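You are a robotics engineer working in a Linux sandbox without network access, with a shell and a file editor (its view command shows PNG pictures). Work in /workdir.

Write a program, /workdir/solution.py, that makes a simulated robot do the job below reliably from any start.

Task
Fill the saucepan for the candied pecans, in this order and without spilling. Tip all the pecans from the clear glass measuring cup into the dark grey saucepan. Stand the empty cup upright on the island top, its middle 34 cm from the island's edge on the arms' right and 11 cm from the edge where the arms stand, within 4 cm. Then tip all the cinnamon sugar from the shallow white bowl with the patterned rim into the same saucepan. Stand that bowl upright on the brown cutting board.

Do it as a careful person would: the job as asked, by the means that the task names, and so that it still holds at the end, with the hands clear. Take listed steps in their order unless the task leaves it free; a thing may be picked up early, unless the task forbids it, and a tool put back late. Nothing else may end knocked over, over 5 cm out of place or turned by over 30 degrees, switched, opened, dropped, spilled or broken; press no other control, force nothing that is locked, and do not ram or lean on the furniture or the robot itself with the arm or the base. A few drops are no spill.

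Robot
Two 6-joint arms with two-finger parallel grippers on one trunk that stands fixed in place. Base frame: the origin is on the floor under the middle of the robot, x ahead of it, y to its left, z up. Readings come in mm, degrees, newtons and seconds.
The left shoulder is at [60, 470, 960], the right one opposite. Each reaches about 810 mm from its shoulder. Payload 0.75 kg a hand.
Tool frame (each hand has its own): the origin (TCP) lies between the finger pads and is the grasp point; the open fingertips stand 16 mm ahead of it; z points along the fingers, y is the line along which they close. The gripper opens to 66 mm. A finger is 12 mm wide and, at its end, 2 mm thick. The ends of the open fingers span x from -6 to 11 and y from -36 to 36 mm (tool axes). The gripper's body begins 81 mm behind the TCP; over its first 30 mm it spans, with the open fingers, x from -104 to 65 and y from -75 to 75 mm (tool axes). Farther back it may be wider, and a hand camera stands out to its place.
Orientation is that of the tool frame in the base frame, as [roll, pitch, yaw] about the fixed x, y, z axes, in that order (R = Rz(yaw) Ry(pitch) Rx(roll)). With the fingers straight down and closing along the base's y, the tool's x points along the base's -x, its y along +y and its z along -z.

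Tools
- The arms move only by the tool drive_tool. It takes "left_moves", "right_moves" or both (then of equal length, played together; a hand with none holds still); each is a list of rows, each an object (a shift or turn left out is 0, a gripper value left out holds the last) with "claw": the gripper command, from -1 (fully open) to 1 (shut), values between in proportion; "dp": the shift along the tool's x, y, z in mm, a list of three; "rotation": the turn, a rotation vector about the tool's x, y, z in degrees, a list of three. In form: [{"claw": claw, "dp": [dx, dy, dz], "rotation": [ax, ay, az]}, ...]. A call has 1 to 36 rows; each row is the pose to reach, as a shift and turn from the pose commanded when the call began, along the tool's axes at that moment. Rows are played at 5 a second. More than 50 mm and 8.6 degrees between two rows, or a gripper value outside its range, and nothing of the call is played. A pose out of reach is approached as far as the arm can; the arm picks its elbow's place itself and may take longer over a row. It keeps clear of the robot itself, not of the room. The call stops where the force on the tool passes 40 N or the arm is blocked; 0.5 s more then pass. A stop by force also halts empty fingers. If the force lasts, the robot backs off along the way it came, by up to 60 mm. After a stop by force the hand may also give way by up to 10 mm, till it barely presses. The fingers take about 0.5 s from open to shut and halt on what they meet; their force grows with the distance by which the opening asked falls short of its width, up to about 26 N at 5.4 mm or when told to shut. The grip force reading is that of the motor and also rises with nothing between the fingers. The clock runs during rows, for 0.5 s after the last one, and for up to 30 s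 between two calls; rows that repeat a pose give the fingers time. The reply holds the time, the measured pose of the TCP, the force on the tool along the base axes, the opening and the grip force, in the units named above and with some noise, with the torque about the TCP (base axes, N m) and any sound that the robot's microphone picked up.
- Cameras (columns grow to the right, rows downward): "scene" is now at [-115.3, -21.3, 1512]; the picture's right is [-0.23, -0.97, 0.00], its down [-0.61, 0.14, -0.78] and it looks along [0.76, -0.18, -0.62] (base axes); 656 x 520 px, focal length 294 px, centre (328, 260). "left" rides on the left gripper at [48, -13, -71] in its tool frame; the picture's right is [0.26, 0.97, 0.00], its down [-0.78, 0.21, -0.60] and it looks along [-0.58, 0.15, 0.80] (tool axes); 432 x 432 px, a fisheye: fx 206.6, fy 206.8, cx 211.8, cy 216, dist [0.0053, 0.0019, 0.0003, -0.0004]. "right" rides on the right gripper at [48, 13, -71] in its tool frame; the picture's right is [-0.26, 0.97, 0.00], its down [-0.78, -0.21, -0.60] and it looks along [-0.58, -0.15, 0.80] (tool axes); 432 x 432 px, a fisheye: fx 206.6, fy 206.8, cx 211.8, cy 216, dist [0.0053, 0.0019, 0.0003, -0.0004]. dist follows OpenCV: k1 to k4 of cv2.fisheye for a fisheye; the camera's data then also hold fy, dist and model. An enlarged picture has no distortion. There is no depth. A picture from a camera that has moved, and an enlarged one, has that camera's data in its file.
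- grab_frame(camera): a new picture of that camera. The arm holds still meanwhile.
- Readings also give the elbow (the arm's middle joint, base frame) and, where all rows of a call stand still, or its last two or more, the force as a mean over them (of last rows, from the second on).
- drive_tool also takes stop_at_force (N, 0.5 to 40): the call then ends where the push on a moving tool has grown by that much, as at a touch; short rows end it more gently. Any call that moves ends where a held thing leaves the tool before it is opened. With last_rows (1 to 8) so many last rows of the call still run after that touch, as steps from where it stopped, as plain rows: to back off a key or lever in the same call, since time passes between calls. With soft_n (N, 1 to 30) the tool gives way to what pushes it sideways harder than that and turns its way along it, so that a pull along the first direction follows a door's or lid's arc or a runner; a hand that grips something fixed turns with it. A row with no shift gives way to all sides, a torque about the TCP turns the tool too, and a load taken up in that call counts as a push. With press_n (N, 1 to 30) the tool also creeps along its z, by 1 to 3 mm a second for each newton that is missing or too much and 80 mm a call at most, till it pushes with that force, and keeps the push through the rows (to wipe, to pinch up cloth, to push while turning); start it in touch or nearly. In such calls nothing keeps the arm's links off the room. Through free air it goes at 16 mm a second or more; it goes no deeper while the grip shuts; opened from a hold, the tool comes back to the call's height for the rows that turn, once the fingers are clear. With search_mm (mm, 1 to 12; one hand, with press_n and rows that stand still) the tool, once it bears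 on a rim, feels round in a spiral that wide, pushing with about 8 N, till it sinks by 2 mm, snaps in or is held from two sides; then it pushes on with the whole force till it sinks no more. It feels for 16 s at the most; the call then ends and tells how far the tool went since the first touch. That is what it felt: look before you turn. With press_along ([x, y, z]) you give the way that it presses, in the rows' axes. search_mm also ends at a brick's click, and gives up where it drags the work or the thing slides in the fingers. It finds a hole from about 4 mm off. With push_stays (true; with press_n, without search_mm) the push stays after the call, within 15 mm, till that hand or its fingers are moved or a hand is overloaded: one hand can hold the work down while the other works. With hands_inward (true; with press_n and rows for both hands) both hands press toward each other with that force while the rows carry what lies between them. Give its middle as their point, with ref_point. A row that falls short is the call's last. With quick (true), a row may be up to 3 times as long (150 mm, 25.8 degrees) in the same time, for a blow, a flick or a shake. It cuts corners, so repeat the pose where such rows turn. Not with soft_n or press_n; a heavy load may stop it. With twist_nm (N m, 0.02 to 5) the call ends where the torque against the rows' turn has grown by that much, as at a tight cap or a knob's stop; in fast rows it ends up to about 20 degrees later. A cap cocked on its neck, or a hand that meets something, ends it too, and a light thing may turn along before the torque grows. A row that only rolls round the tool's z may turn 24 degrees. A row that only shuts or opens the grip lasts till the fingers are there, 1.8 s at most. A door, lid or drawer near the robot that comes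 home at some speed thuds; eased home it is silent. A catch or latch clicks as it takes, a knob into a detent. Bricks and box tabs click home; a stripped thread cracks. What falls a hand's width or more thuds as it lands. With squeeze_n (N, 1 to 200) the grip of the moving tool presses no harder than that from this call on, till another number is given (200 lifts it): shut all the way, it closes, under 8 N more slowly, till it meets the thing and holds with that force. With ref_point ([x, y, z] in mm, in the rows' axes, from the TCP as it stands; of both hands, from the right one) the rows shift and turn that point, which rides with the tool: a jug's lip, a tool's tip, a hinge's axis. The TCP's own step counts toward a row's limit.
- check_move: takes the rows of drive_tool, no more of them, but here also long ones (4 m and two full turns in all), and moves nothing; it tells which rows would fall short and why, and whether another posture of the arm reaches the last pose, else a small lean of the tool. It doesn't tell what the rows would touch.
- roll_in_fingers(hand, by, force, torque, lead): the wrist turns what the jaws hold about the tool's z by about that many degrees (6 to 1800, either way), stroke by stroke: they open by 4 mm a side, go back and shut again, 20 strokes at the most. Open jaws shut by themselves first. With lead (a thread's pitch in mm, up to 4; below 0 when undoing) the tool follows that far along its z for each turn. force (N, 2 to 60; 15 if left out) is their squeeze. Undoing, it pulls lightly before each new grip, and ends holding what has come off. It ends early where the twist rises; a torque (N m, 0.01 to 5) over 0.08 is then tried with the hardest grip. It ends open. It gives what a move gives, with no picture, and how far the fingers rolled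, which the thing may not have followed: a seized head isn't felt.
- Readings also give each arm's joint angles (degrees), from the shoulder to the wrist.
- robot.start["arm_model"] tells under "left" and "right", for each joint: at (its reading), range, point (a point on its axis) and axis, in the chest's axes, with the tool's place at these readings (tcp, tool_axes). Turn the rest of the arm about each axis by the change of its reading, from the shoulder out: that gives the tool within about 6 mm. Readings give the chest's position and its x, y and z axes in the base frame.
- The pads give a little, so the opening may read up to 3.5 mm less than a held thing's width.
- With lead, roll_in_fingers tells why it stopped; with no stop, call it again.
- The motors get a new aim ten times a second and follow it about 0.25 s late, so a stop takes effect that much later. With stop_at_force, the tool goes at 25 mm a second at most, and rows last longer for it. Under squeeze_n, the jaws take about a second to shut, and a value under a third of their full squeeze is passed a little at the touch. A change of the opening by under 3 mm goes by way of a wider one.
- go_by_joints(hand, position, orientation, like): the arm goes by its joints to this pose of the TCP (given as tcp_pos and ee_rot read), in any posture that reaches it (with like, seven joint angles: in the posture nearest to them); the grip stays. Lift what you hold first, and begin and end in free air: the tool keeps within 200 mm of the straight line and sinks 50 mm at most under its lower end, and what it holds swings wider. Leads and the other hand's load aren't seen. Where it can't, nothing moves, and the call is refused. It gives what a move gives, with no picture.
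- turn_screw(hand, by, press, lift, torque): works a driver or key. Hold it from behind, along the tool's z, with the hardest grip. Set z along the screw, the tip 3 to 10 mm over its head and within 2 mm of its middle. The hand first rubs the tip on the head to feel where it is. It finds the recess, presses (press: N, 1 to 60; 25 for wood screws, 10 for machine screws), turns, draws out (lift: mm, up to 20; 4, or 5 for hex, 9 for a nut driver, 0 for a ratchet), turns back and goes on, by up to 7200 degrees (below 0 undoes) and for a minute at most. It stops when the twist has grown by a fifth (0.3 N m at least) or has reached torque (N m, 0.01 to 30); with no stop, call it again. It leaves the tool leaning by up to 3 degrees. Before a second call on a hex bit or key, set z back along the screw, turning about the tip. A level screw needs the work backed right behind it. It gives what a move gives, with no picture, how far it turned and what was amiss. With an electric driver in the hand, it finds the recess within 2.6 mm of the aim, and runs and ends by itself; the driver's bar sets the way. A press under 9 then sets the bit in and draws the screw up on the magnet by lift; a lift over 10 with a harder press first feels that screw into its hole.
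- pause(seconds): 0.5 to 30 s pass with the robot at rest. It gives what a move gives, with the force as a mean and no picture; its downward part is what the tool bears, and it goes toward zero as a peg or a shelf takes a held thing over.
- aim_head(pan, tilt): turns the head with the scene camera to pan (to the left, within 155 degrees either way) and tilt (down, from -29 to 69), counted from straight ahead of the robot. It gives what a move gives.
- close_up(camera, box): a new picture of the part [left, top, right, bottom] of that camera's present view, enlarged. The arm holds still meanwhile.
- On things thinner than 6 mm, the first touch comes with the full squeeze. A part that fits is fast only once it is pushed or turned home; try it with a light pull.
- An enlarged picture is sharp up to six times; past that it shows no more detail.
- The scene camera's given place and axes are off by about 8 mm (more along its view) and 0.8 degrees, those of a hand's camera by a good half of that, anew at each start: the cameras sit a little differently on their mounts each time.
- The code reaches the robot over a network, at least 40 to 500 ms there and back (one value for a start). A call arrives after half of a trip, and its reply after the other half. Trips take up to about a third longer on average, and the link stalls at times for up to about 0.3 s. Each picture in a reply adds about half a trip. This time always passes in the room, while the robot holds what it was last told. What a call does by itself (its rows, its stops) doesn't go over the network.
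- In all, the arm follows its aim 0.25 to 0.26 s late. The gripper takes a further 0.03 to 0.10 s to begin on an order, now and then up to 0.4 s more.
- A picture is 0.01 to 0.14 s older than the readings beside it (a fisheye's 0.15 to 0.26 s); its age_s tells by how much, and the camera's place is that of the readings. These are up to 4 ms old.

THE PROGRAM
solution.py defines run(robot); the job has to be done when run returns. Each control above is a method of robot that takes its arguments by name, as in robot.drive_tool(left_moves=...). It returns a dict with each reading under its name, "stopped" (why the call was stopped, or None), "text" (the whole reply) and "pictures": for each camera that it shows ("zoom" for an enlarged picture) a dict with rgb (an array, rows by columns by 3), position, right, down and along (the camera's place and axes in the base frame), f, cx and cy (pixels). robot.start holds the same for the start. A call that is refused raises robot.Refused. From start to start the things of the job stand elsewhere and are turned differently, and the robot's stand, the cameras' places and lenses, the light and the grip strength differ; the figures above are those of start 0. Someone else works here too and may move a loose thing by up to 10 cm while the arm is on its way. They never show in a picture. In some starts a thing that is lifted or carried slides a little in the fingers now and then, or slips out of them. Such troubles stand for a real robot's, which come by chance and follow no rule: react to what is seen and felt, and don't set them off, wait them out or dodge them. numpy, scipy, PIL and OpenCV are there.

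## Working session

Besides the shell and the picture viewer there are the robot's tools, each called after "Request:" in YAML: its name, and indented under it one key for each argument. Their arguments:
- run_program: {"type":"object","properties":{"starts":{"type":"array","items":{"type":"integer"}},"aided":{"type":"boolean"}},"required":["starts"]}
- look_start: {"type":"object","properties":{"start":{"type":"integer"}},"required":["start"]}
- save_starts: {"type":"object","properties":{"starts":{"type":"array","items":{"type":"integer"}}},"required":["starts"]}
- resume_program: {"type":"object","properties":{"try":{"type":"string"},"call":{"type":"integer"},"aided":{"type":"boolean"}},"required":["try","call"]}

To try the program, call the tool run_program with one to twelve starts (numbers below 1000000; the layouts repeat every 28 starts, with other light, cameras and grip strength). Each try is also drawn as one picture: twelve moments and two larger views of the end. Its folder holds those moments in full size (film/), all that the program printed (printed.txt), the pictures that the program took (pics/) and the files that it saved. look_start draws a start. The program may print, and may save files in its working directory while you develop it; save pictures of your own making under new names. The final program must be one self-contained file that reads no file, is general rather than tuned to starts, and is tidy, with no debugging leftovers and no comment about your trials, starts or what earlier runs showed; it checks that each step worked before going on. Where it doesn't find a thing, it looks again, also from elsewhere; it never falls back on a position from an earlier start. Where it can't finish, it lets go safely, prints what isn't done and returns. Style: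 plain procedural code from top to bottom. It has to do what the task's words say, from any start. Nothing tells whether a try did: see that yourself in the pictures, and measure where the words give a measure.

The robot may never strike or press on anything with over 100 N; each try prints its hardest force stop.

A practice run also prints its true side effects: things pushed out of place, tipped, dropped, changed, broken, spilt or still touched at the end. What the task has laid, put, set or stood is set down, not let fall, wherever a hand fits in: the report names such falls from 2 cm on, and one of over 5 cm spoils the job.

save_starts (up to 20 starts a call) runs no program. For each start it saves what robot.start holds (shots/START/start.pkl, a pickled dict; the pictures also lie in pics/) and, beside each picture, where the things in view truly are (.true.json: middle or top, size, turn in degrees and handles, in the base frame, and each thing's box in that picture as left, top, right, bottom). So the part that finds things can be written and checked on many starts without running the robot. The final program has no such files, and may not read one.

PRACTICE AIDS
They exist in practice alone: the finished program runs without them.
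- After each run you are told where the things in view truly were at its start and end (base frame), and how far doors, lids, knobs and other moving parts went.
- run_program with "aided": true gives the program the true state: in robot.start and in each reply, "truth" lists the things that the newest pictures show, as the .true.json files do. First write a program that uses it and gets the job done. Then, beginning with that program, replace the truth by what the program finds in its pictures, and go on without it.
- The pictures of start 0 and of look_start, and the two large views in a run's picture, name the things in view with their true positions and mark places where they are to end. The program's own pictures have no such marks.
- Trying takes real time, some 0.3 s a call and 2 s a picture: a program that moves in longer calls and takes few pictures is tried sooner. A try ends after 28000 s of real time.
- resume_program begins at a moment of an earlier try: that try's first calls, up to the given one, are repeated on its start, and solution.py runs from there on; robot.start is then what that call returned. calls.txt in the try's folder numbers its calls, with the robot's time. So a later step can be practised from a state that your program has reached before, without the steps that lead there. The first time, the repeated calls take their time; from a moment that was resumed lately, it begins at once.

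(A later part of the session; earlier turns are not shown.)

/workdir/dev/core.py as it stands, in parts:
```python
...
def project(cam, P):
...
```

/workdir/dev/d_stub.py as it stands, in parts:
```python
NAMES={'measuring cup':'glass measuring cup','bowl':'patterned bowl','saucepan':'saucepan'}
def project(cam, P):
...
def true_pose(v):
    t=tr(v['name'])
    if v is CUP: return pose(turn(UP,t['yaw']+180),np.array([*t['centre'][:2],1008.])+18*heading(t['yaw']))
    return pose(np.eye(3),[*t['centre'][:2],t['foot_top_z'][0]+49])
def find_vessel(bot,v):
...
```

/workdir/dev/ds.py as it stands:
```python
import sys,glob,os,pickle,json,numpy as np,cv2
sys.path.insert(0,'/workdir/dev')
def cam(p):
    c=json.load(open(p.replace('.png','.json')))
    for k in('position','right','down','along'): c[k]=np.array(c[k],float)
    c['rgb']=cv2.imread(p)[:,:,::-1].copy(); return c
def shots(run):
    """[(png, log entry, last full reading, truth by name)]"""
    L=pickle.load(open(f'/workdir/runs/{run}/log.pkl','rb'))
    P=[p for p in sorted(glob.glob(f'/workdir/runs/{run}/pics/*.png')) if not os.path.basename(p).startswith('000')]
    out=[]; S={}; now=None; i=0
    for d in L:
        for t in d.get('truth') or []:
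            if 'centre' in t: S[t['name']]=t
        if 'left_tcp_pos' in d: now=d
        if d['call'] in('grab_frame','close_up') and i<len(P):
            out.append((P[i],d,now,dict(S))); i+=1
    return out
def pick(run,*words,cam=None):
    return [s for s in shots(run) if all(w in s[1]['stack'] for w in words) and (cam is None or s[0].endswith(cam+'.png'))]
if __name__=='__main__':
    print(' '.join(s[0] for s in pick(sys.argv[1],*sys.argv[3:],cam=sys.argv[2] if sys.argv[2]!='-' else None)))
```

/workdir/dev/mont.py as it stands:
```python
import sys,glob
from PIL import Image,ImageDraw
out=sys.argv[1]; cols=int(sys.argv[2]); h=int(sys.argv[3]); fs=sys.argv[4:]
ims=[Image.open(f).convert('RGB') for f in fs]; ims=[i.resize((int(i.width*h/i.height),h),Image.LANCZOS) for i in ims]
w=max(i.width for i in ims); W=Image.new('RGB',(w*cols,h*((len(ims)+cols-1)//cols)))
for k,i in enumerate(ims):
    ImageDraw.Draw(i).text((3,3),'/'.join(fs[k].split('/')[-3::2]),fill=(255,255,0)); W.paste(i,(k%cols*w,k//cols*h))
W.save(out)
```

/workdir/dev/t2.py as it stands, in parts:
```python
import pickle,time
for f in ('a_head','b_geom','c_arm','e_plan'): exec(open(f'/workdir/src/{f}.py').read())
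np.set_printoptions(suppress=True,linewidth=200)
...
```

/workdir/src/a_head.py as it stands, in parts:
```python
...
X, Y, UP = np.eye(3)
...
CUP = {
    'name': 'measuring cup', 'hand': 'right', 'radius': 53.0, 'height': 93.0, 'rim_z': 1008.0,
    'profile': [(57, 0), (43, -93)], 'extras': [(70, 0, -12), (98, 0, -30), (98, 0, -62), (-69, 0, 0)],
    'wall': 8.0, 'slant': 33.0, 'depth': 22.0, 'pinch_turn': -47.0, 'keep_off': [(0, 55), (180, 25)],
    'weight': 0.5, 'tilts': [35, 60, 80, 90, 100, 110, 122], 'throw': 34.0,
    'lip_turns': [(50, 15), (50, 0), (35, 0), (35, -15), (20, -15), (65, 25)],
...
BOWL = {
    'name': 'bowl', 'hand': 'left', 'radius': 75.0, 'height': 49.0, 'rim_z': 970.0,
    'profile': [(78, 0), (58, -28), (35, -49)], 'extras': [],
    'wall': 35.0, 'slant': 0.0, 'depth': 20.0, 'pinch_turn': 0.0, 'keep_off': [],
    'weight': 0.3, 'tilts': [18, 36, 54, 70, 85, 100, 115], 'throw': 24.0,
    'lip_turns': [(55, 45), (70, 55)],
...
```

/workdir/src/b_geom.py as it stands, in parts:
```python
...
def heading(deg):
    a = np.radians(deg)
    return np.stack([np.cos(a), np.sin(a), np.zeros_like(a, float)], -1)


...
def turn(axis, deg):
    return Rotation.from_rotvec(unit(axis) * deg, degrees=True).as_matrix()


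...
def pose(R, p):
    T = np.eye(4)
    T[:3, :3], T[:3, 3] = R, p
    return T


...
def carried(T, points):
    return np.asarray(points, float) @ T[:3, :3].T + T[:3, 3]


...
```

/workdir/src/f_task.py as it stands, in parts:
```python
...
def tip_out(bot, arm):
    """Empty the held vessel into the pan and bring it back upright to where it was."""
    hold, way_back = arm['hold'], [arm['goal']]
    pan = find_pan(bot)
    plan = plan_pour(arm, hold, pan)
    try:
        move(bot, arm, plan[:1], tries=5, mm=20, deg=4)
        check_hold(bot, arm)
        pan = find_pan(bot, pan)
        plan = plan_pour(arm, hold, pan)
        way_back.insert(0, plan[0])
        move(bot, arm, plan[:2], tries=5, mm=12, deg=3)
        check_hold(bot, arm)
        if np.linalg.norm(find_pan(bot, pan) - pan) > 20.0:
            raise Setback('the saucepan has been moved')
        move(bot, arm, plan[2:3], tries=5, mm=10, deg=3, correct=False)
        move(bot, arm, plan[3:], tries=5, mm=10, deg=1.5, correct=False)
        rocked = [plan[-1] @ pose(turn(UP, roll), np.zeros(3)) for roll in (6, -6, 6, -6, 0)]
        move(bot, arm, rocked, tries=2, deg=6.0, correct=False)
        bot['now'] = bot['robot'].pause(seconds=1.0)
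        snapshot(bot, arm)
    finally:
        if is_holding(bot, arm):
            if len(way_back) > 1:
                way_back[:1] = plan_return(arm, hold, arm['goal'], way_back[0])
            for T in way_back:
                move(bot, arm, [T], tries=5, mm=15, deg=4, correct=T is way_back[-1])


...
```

View /workdir/dev/m.png

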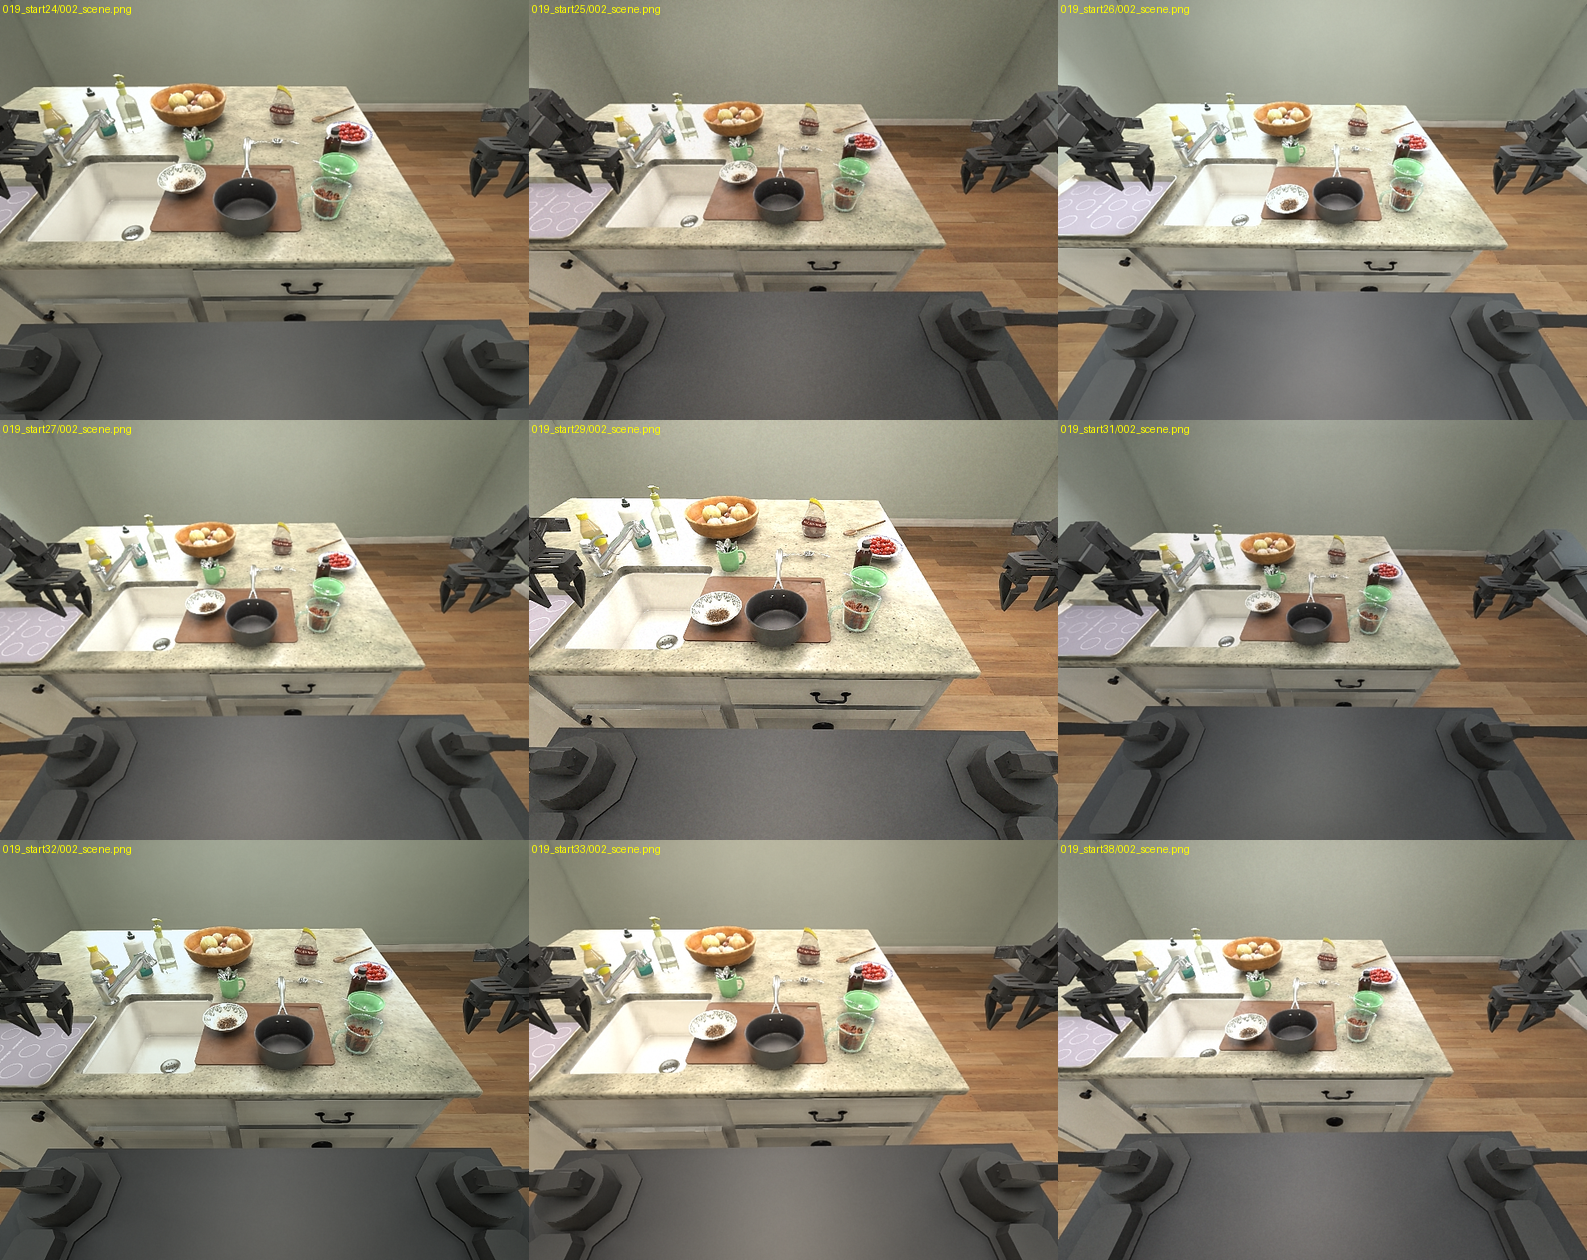

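```bash
cd /workdir; F=""; for s in 24 25 29; do F="$F $(python3 dev/ds.py 019_start$s zoom find_vessel) $(python3 dev/ds.py 019_start$s zoom align_cameras)"; done; python3 dev/mont.py dev/m.png 4 330 $F; F=""; for s in 24 25 29; do F="$F $(python3 dev/ds.py 019_start$s zoom find_pan)"; done; python3 dev/mont.py dev/m0.png 6 240 $F
```

```text
(no output)
```

View /workdir/dev/m.png

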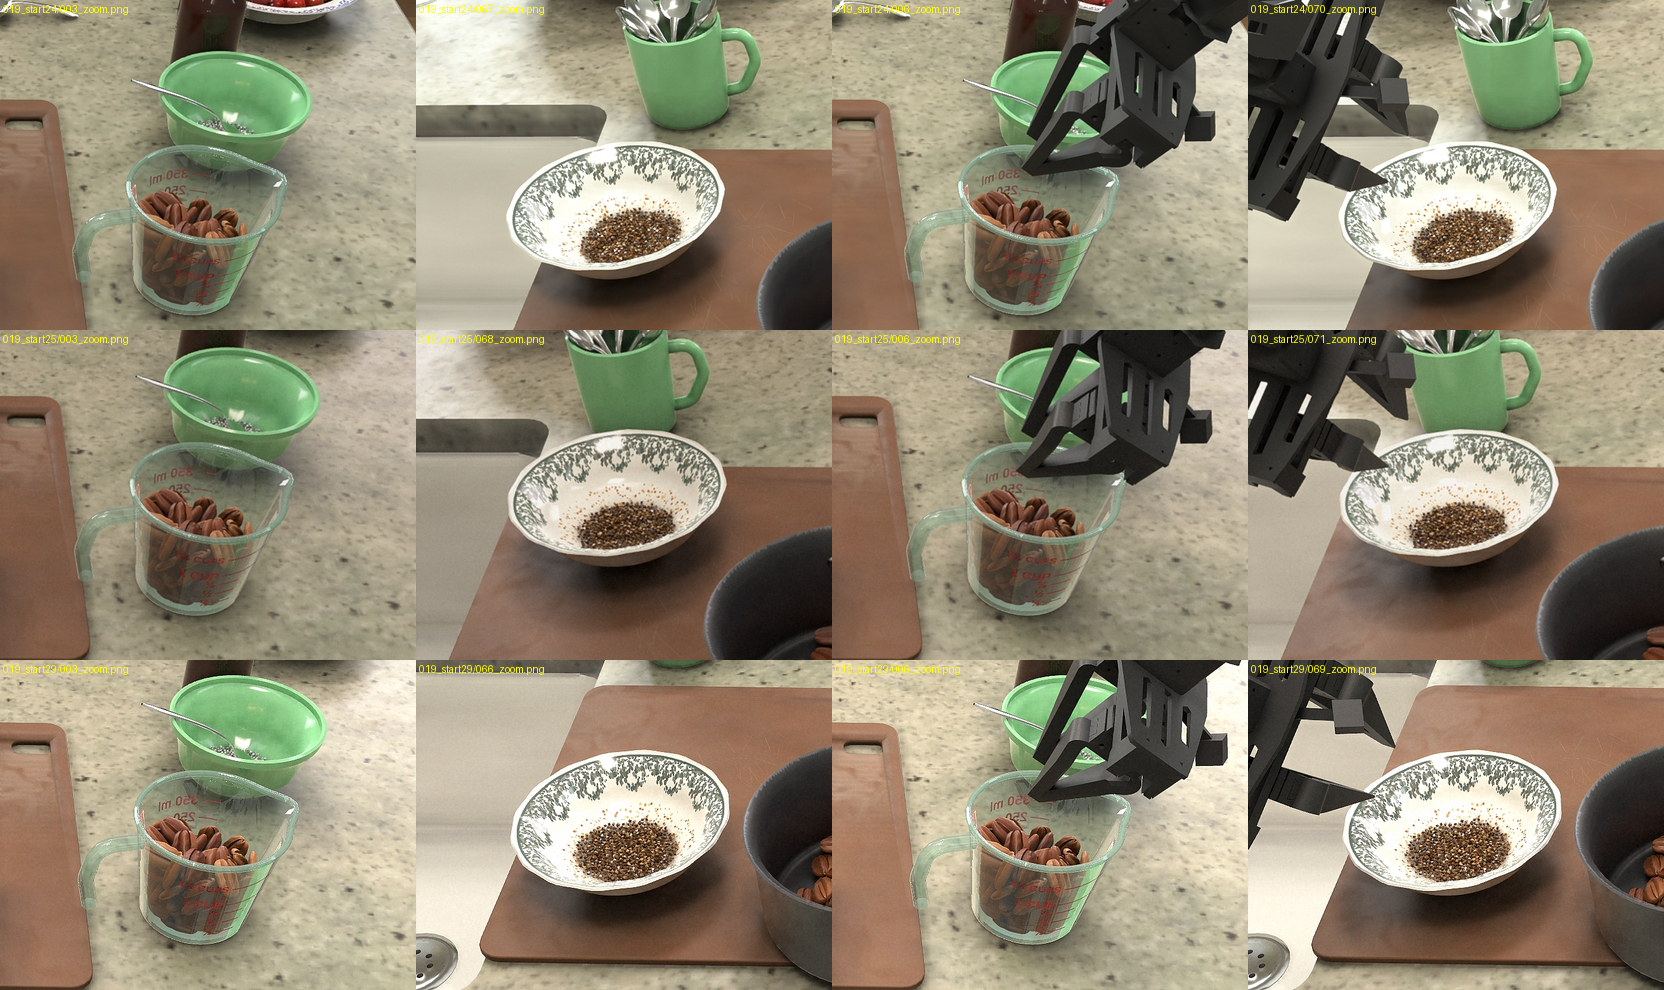

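View /workdir/dev/m0.png

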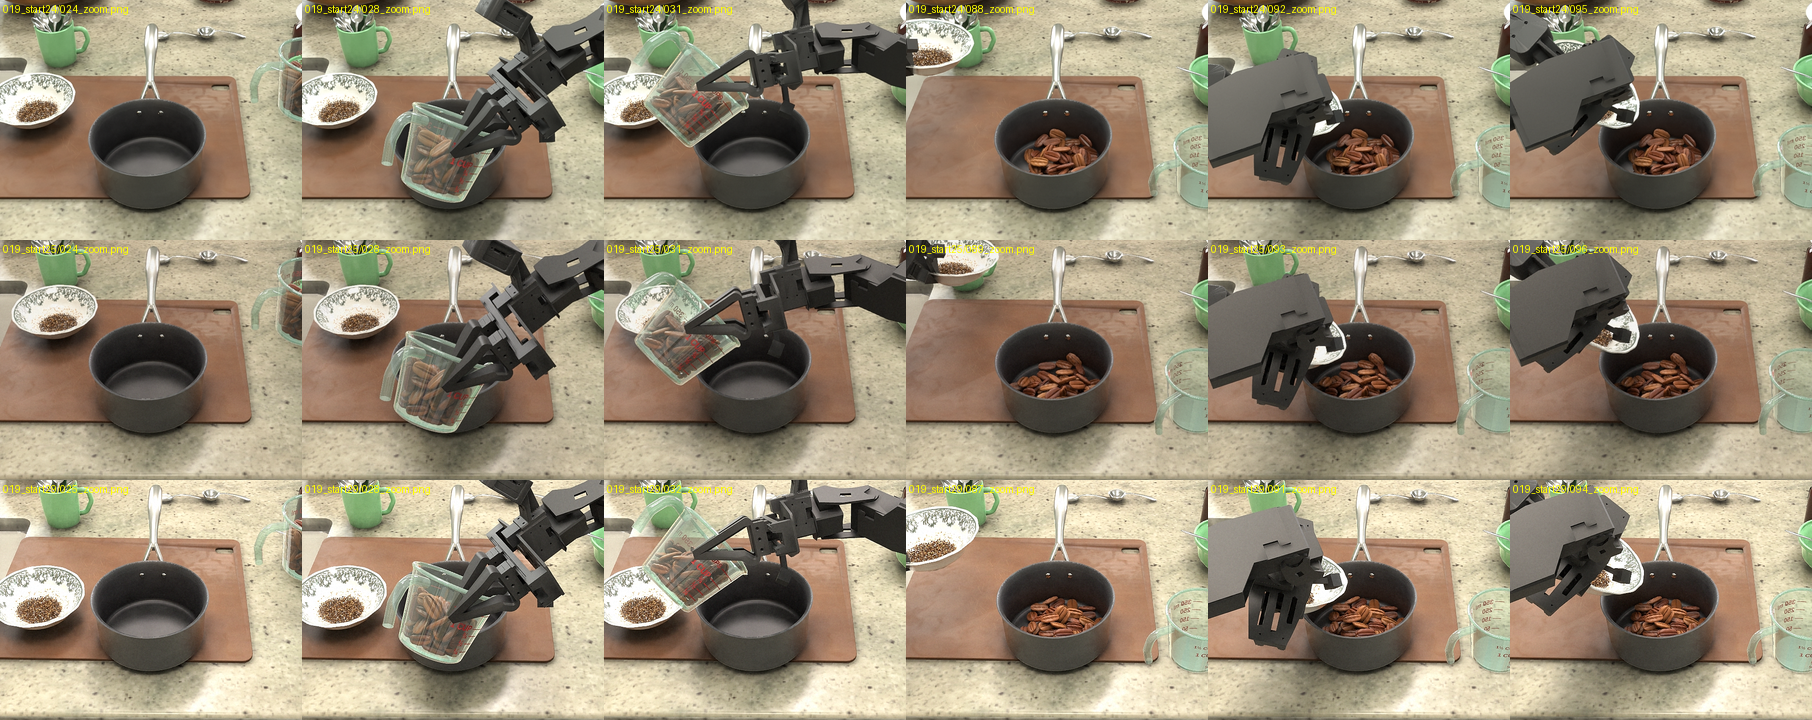

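```bash
cd /workdir; for h in right left; do F=""; for s in 24 29 26; do F="$F $(python3 dev/ds.py 019_start$s $h | tr ' ' '\n' | sed -n '1p;2p;3p;7p;9p;11p')"; done; python3 dev/mont.py dev/m_$h.png 6 320 $F; done
```

```text
(no output)
```

View /workdir/dev/m_right.png

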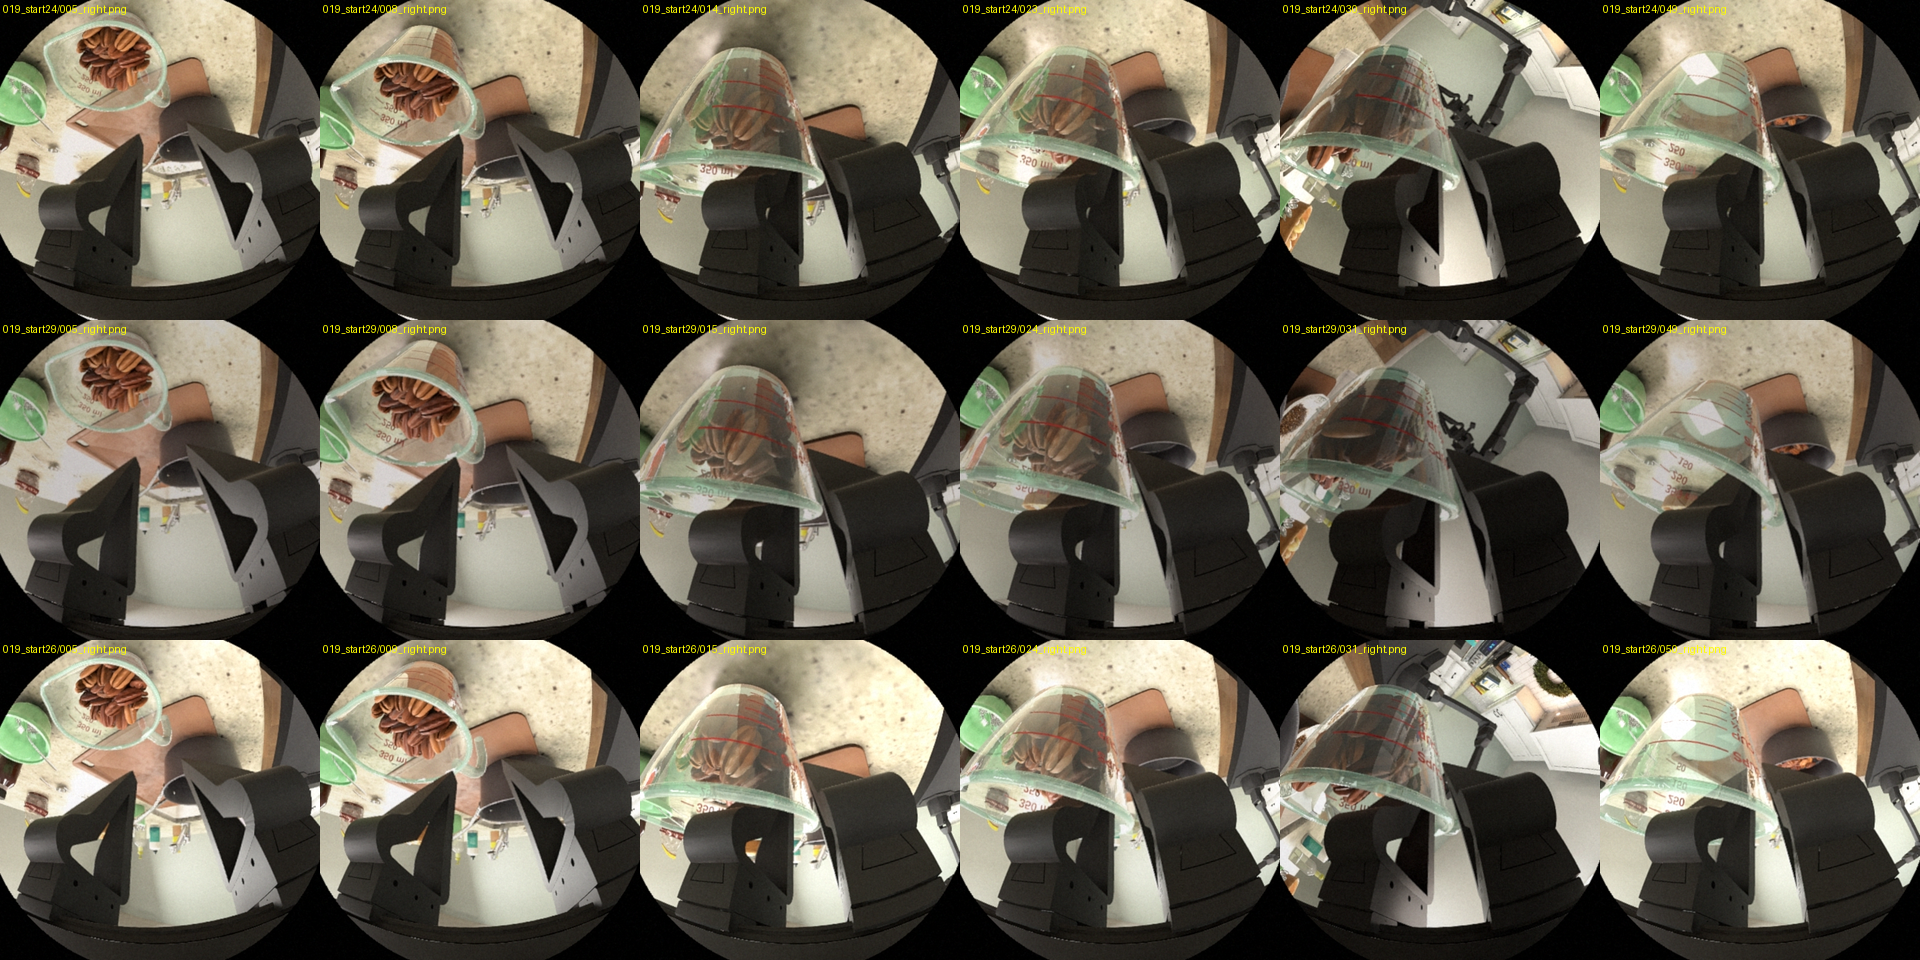

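View /workdir/dev/m_left.png

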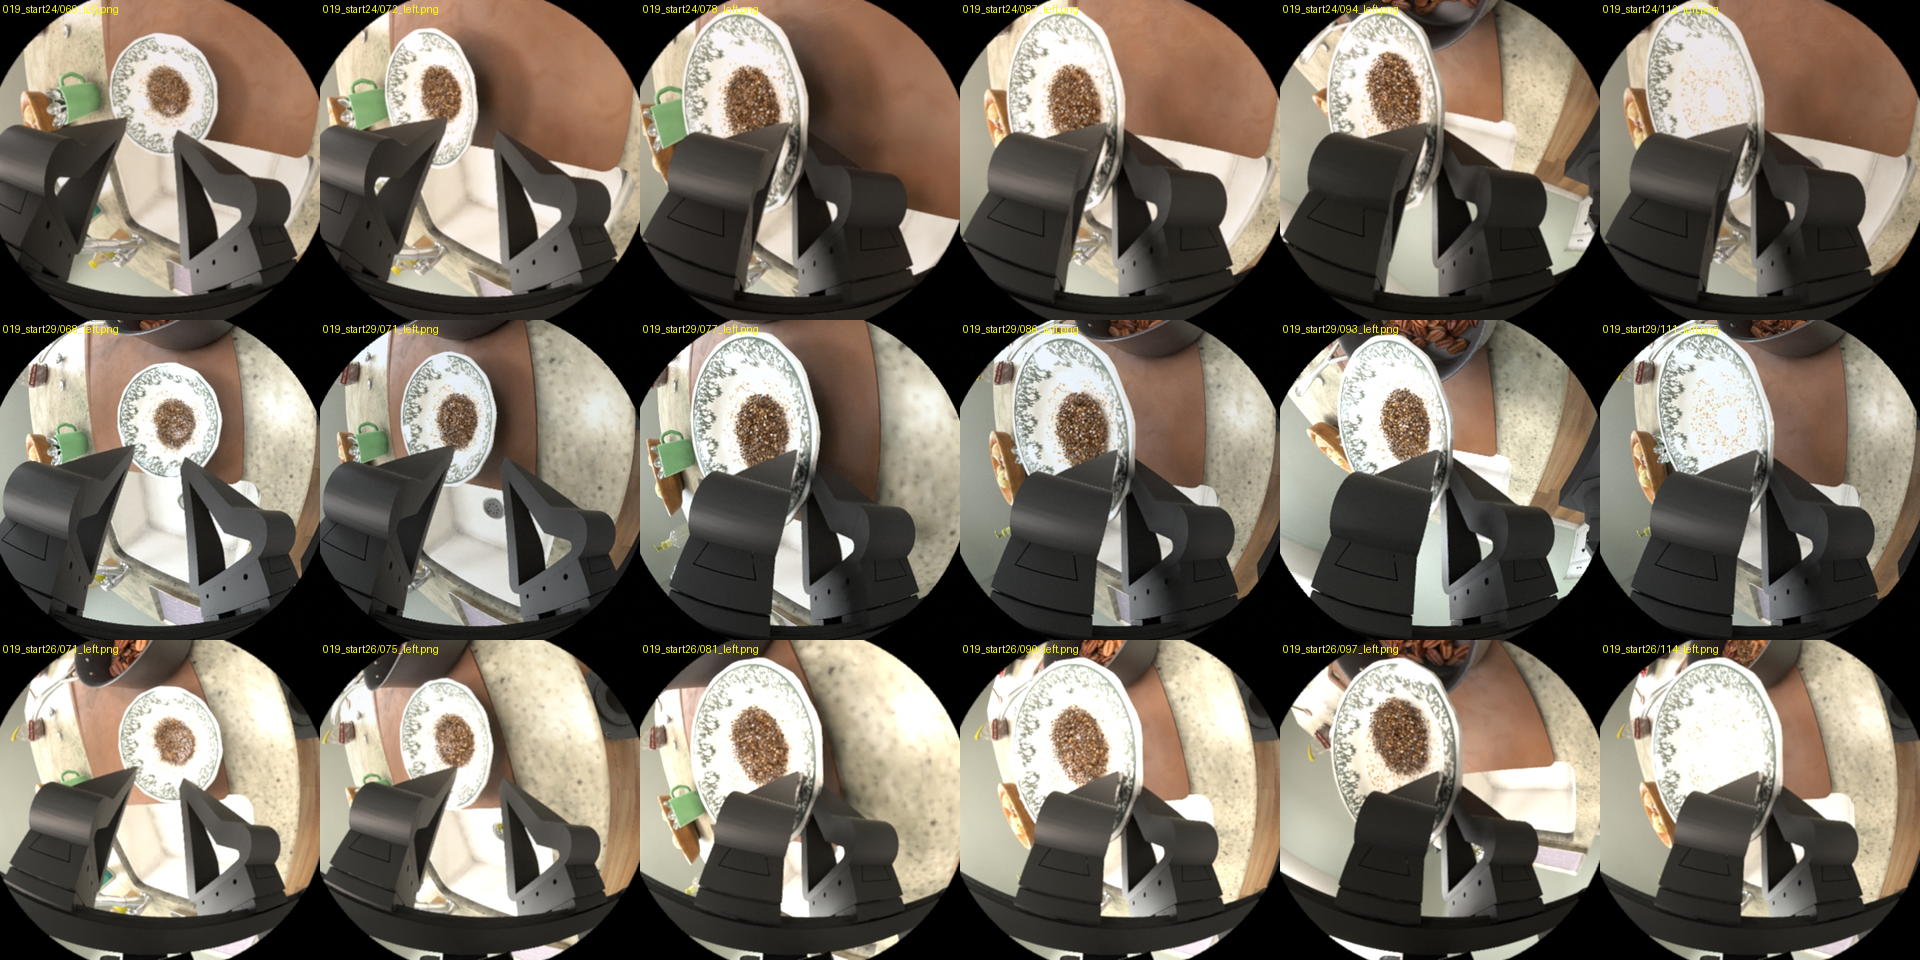

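```bash
cd /workdir; cat > dev/data.py <<'E'
"""all pictures of aided runs with what was true"""
import sys,glob,os,pickle; sys.path.insert(0,'/workdir/dev')
import ds,numpy as np
for f in ('a_head','b_geom','c_arm','e_plan'): exec(open(f'/workdir/src/{f}.py').read())
np.set_printoptions(suppress=True,linewidth=220,precision=2)
RUNS=[os.path.basename(p) for k in('013','014','015','018','019') for p in sorted(glob.glob(f'/workdir/runs/{k}_*'))]
NM={'measuring cup':'glass measuring cup','bowl':'patterned bowl'}
def true_pose(S,v):
    t=S[NM[v['name']]]
    if v is CUP or v['name']=='measuring cup': return pose(turn(UP,t['yaw']+180),np.array([*t['centre'][:2],1008.])+18*heading(t['yaw']))
    return pose(np.eye(3),[*t['centre'][:2],t['foot_top_z'][0]+49])
def true_pan(S):
    t=S['saucepan']; return np.array([*t['centre'][:2],1006.])-88.5*heading(t['yaw'])
_C={}
def shots(r):
    if r not in _C: _C[r]=ds.shots(r)
    return _C[r]
def pick(words,cam=None,hand=None,runs=None,no=()):
    return [s for r in runs or RUNS for s in shots(r) if all(w in s[1]['stack'] for w in words) and not any(w in s[1]['stack'] for w in no) and (cam is None or s[0].endswith(cam+'.png')) and (hand is None or s[1].get('arm',{}).get('hand')==hand)]
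def name(s): return '/'.join(s[0].split('/')[-3::2])[:-4]
def sheet(ims,cols,h,out='/workdir/dev/m.png',labels=None):
    import cv2
    ims=[cv2.resize(i if i.ndim==3 else np.dstack([i]*3),(int(i.shape[1]*h/i.shape[0]),h),interpolation=cv2.INTER_AREA) for i in ims]
    w=max(i.shape[1] for i in ims); W=np.zeros((h*((len(ims)+cols-1)//cols),w*cols,3),np.uint8)
    for k,i in enumerate(ims):
        i=np.ascontiguousarray(i)
        if labels: cv2.putText(i,labels[k],(2,11),0,0.36,(0,0,0),3); cv2.putText(i,labels[k],(2,11),0,0.36,(255,255,0),1)
        W[k//cols*h:k//cols*h+h,k%cols*w:k%cols*w+i.shape[1]]=i
    cv2.imwrite(out,W[:,:,::-1])
E
cat > dev/t3.py <<'E'
from data import *
import cv2
P=pick(['hover_over','see_vessel'],'right')[::7][:6]; Q=pick(['lift'],'right')[1::29][:6]
ims=[]
def g(x,s): return np.uint8(np.clip(128+x*s,0,255))
for L in (P,Q):
  C=[ds.cam(s[0])['rgb'][:260,:330] for s in L]
  ims+=C
  lg=[np.log(cv2.GaussianBlur(c.astype(np.float32),(0,0),1.0)+25) for c in C]
  ims+=[g(l[...,1]-l[...,0],600) for l in lg]
  ims+=[g(l[...,2]-l[...,0],400) for l in lg]
sheet(ims,6,240)
E
cd dev; python3 t3.py
```

```text
(no output)
```

View /workdir/dev/m.png

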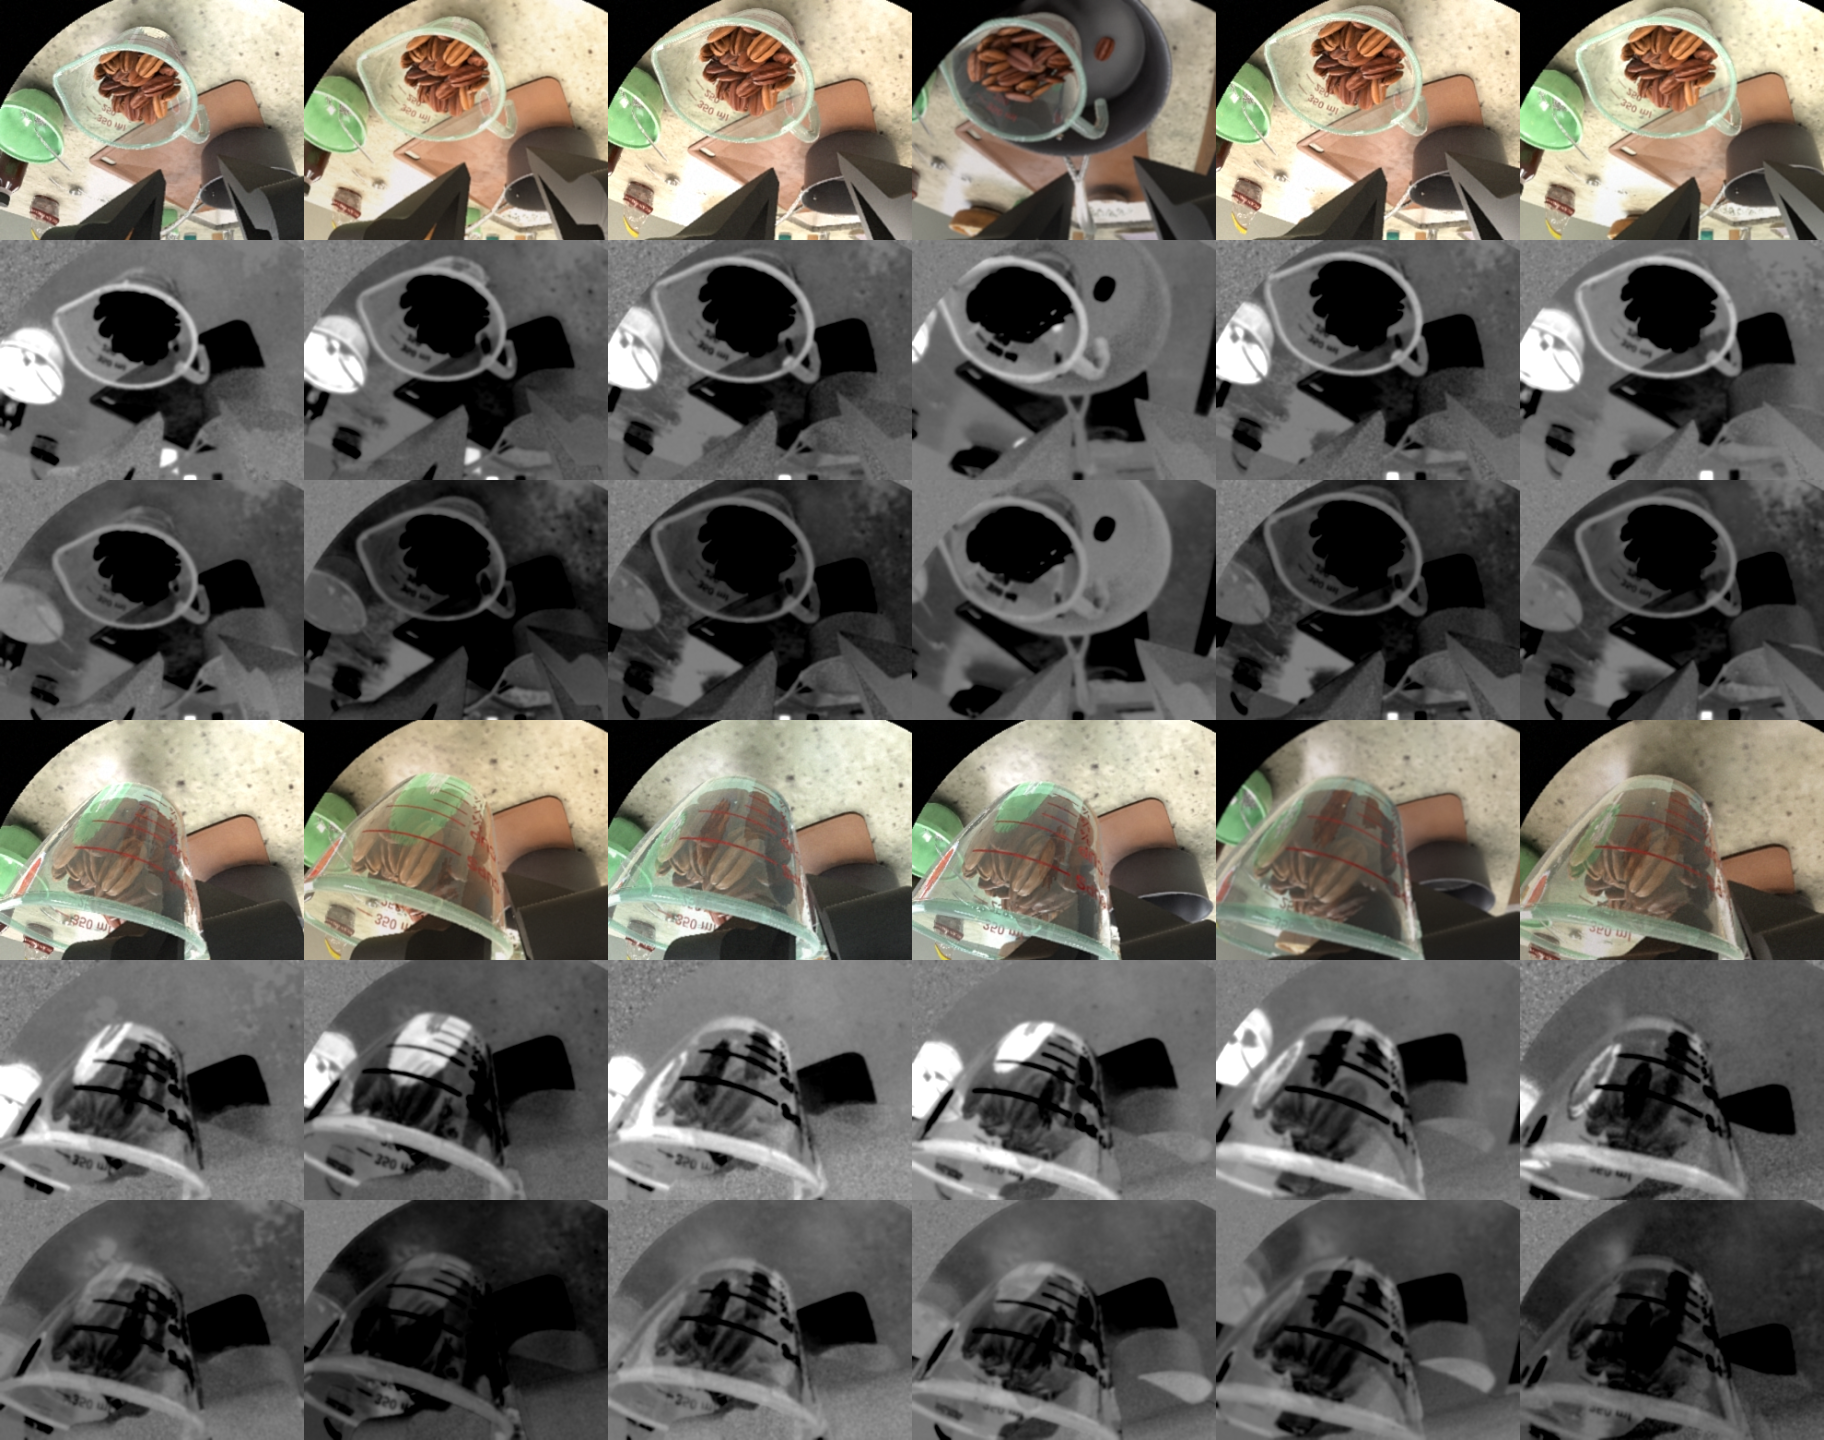

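```bash
cd /workdir/dev; cat > t4.py <<'E'
from data import *
import cv2
from core import project
def rect(c,V,half,res=0.4):
    g=np.arange(-half,half,res); xx,yy=np.meshgrid(g,-g)
    P=carried(V,np.stack([xx,yy,0*xx],-1).reshape(-1,3)); u=project(c,P).reshape(*xx.shape,2).astype(np.float32)
    im=cv2.remap(c['rgb'],u[...,0],u[...,1],cv2.INTER_LINEAR)
    for k in range(-100,101,20):
        p=int((k+half)/res); im[:,p%len(g)]=im[:,p%len(g)]*0.75; im[p%len(g)]=im[p%len(g)]*0.75
    return im
ims=[]
for s in pick(['find_vessel'],'zoom','right')[::14][:3]: ims.append(rect(ds.cam(s[0]),true_pose(s[3],CUP),120))
for s in pick(['find_vessel'],'zoom','left')[::14][:3]: ims.append(rect(ds.cam(s[0]),true_pose(s[3],BOWL),120))
sheet(ims,3,600)
E
python3 t4.py
```

```text
(no output)
```

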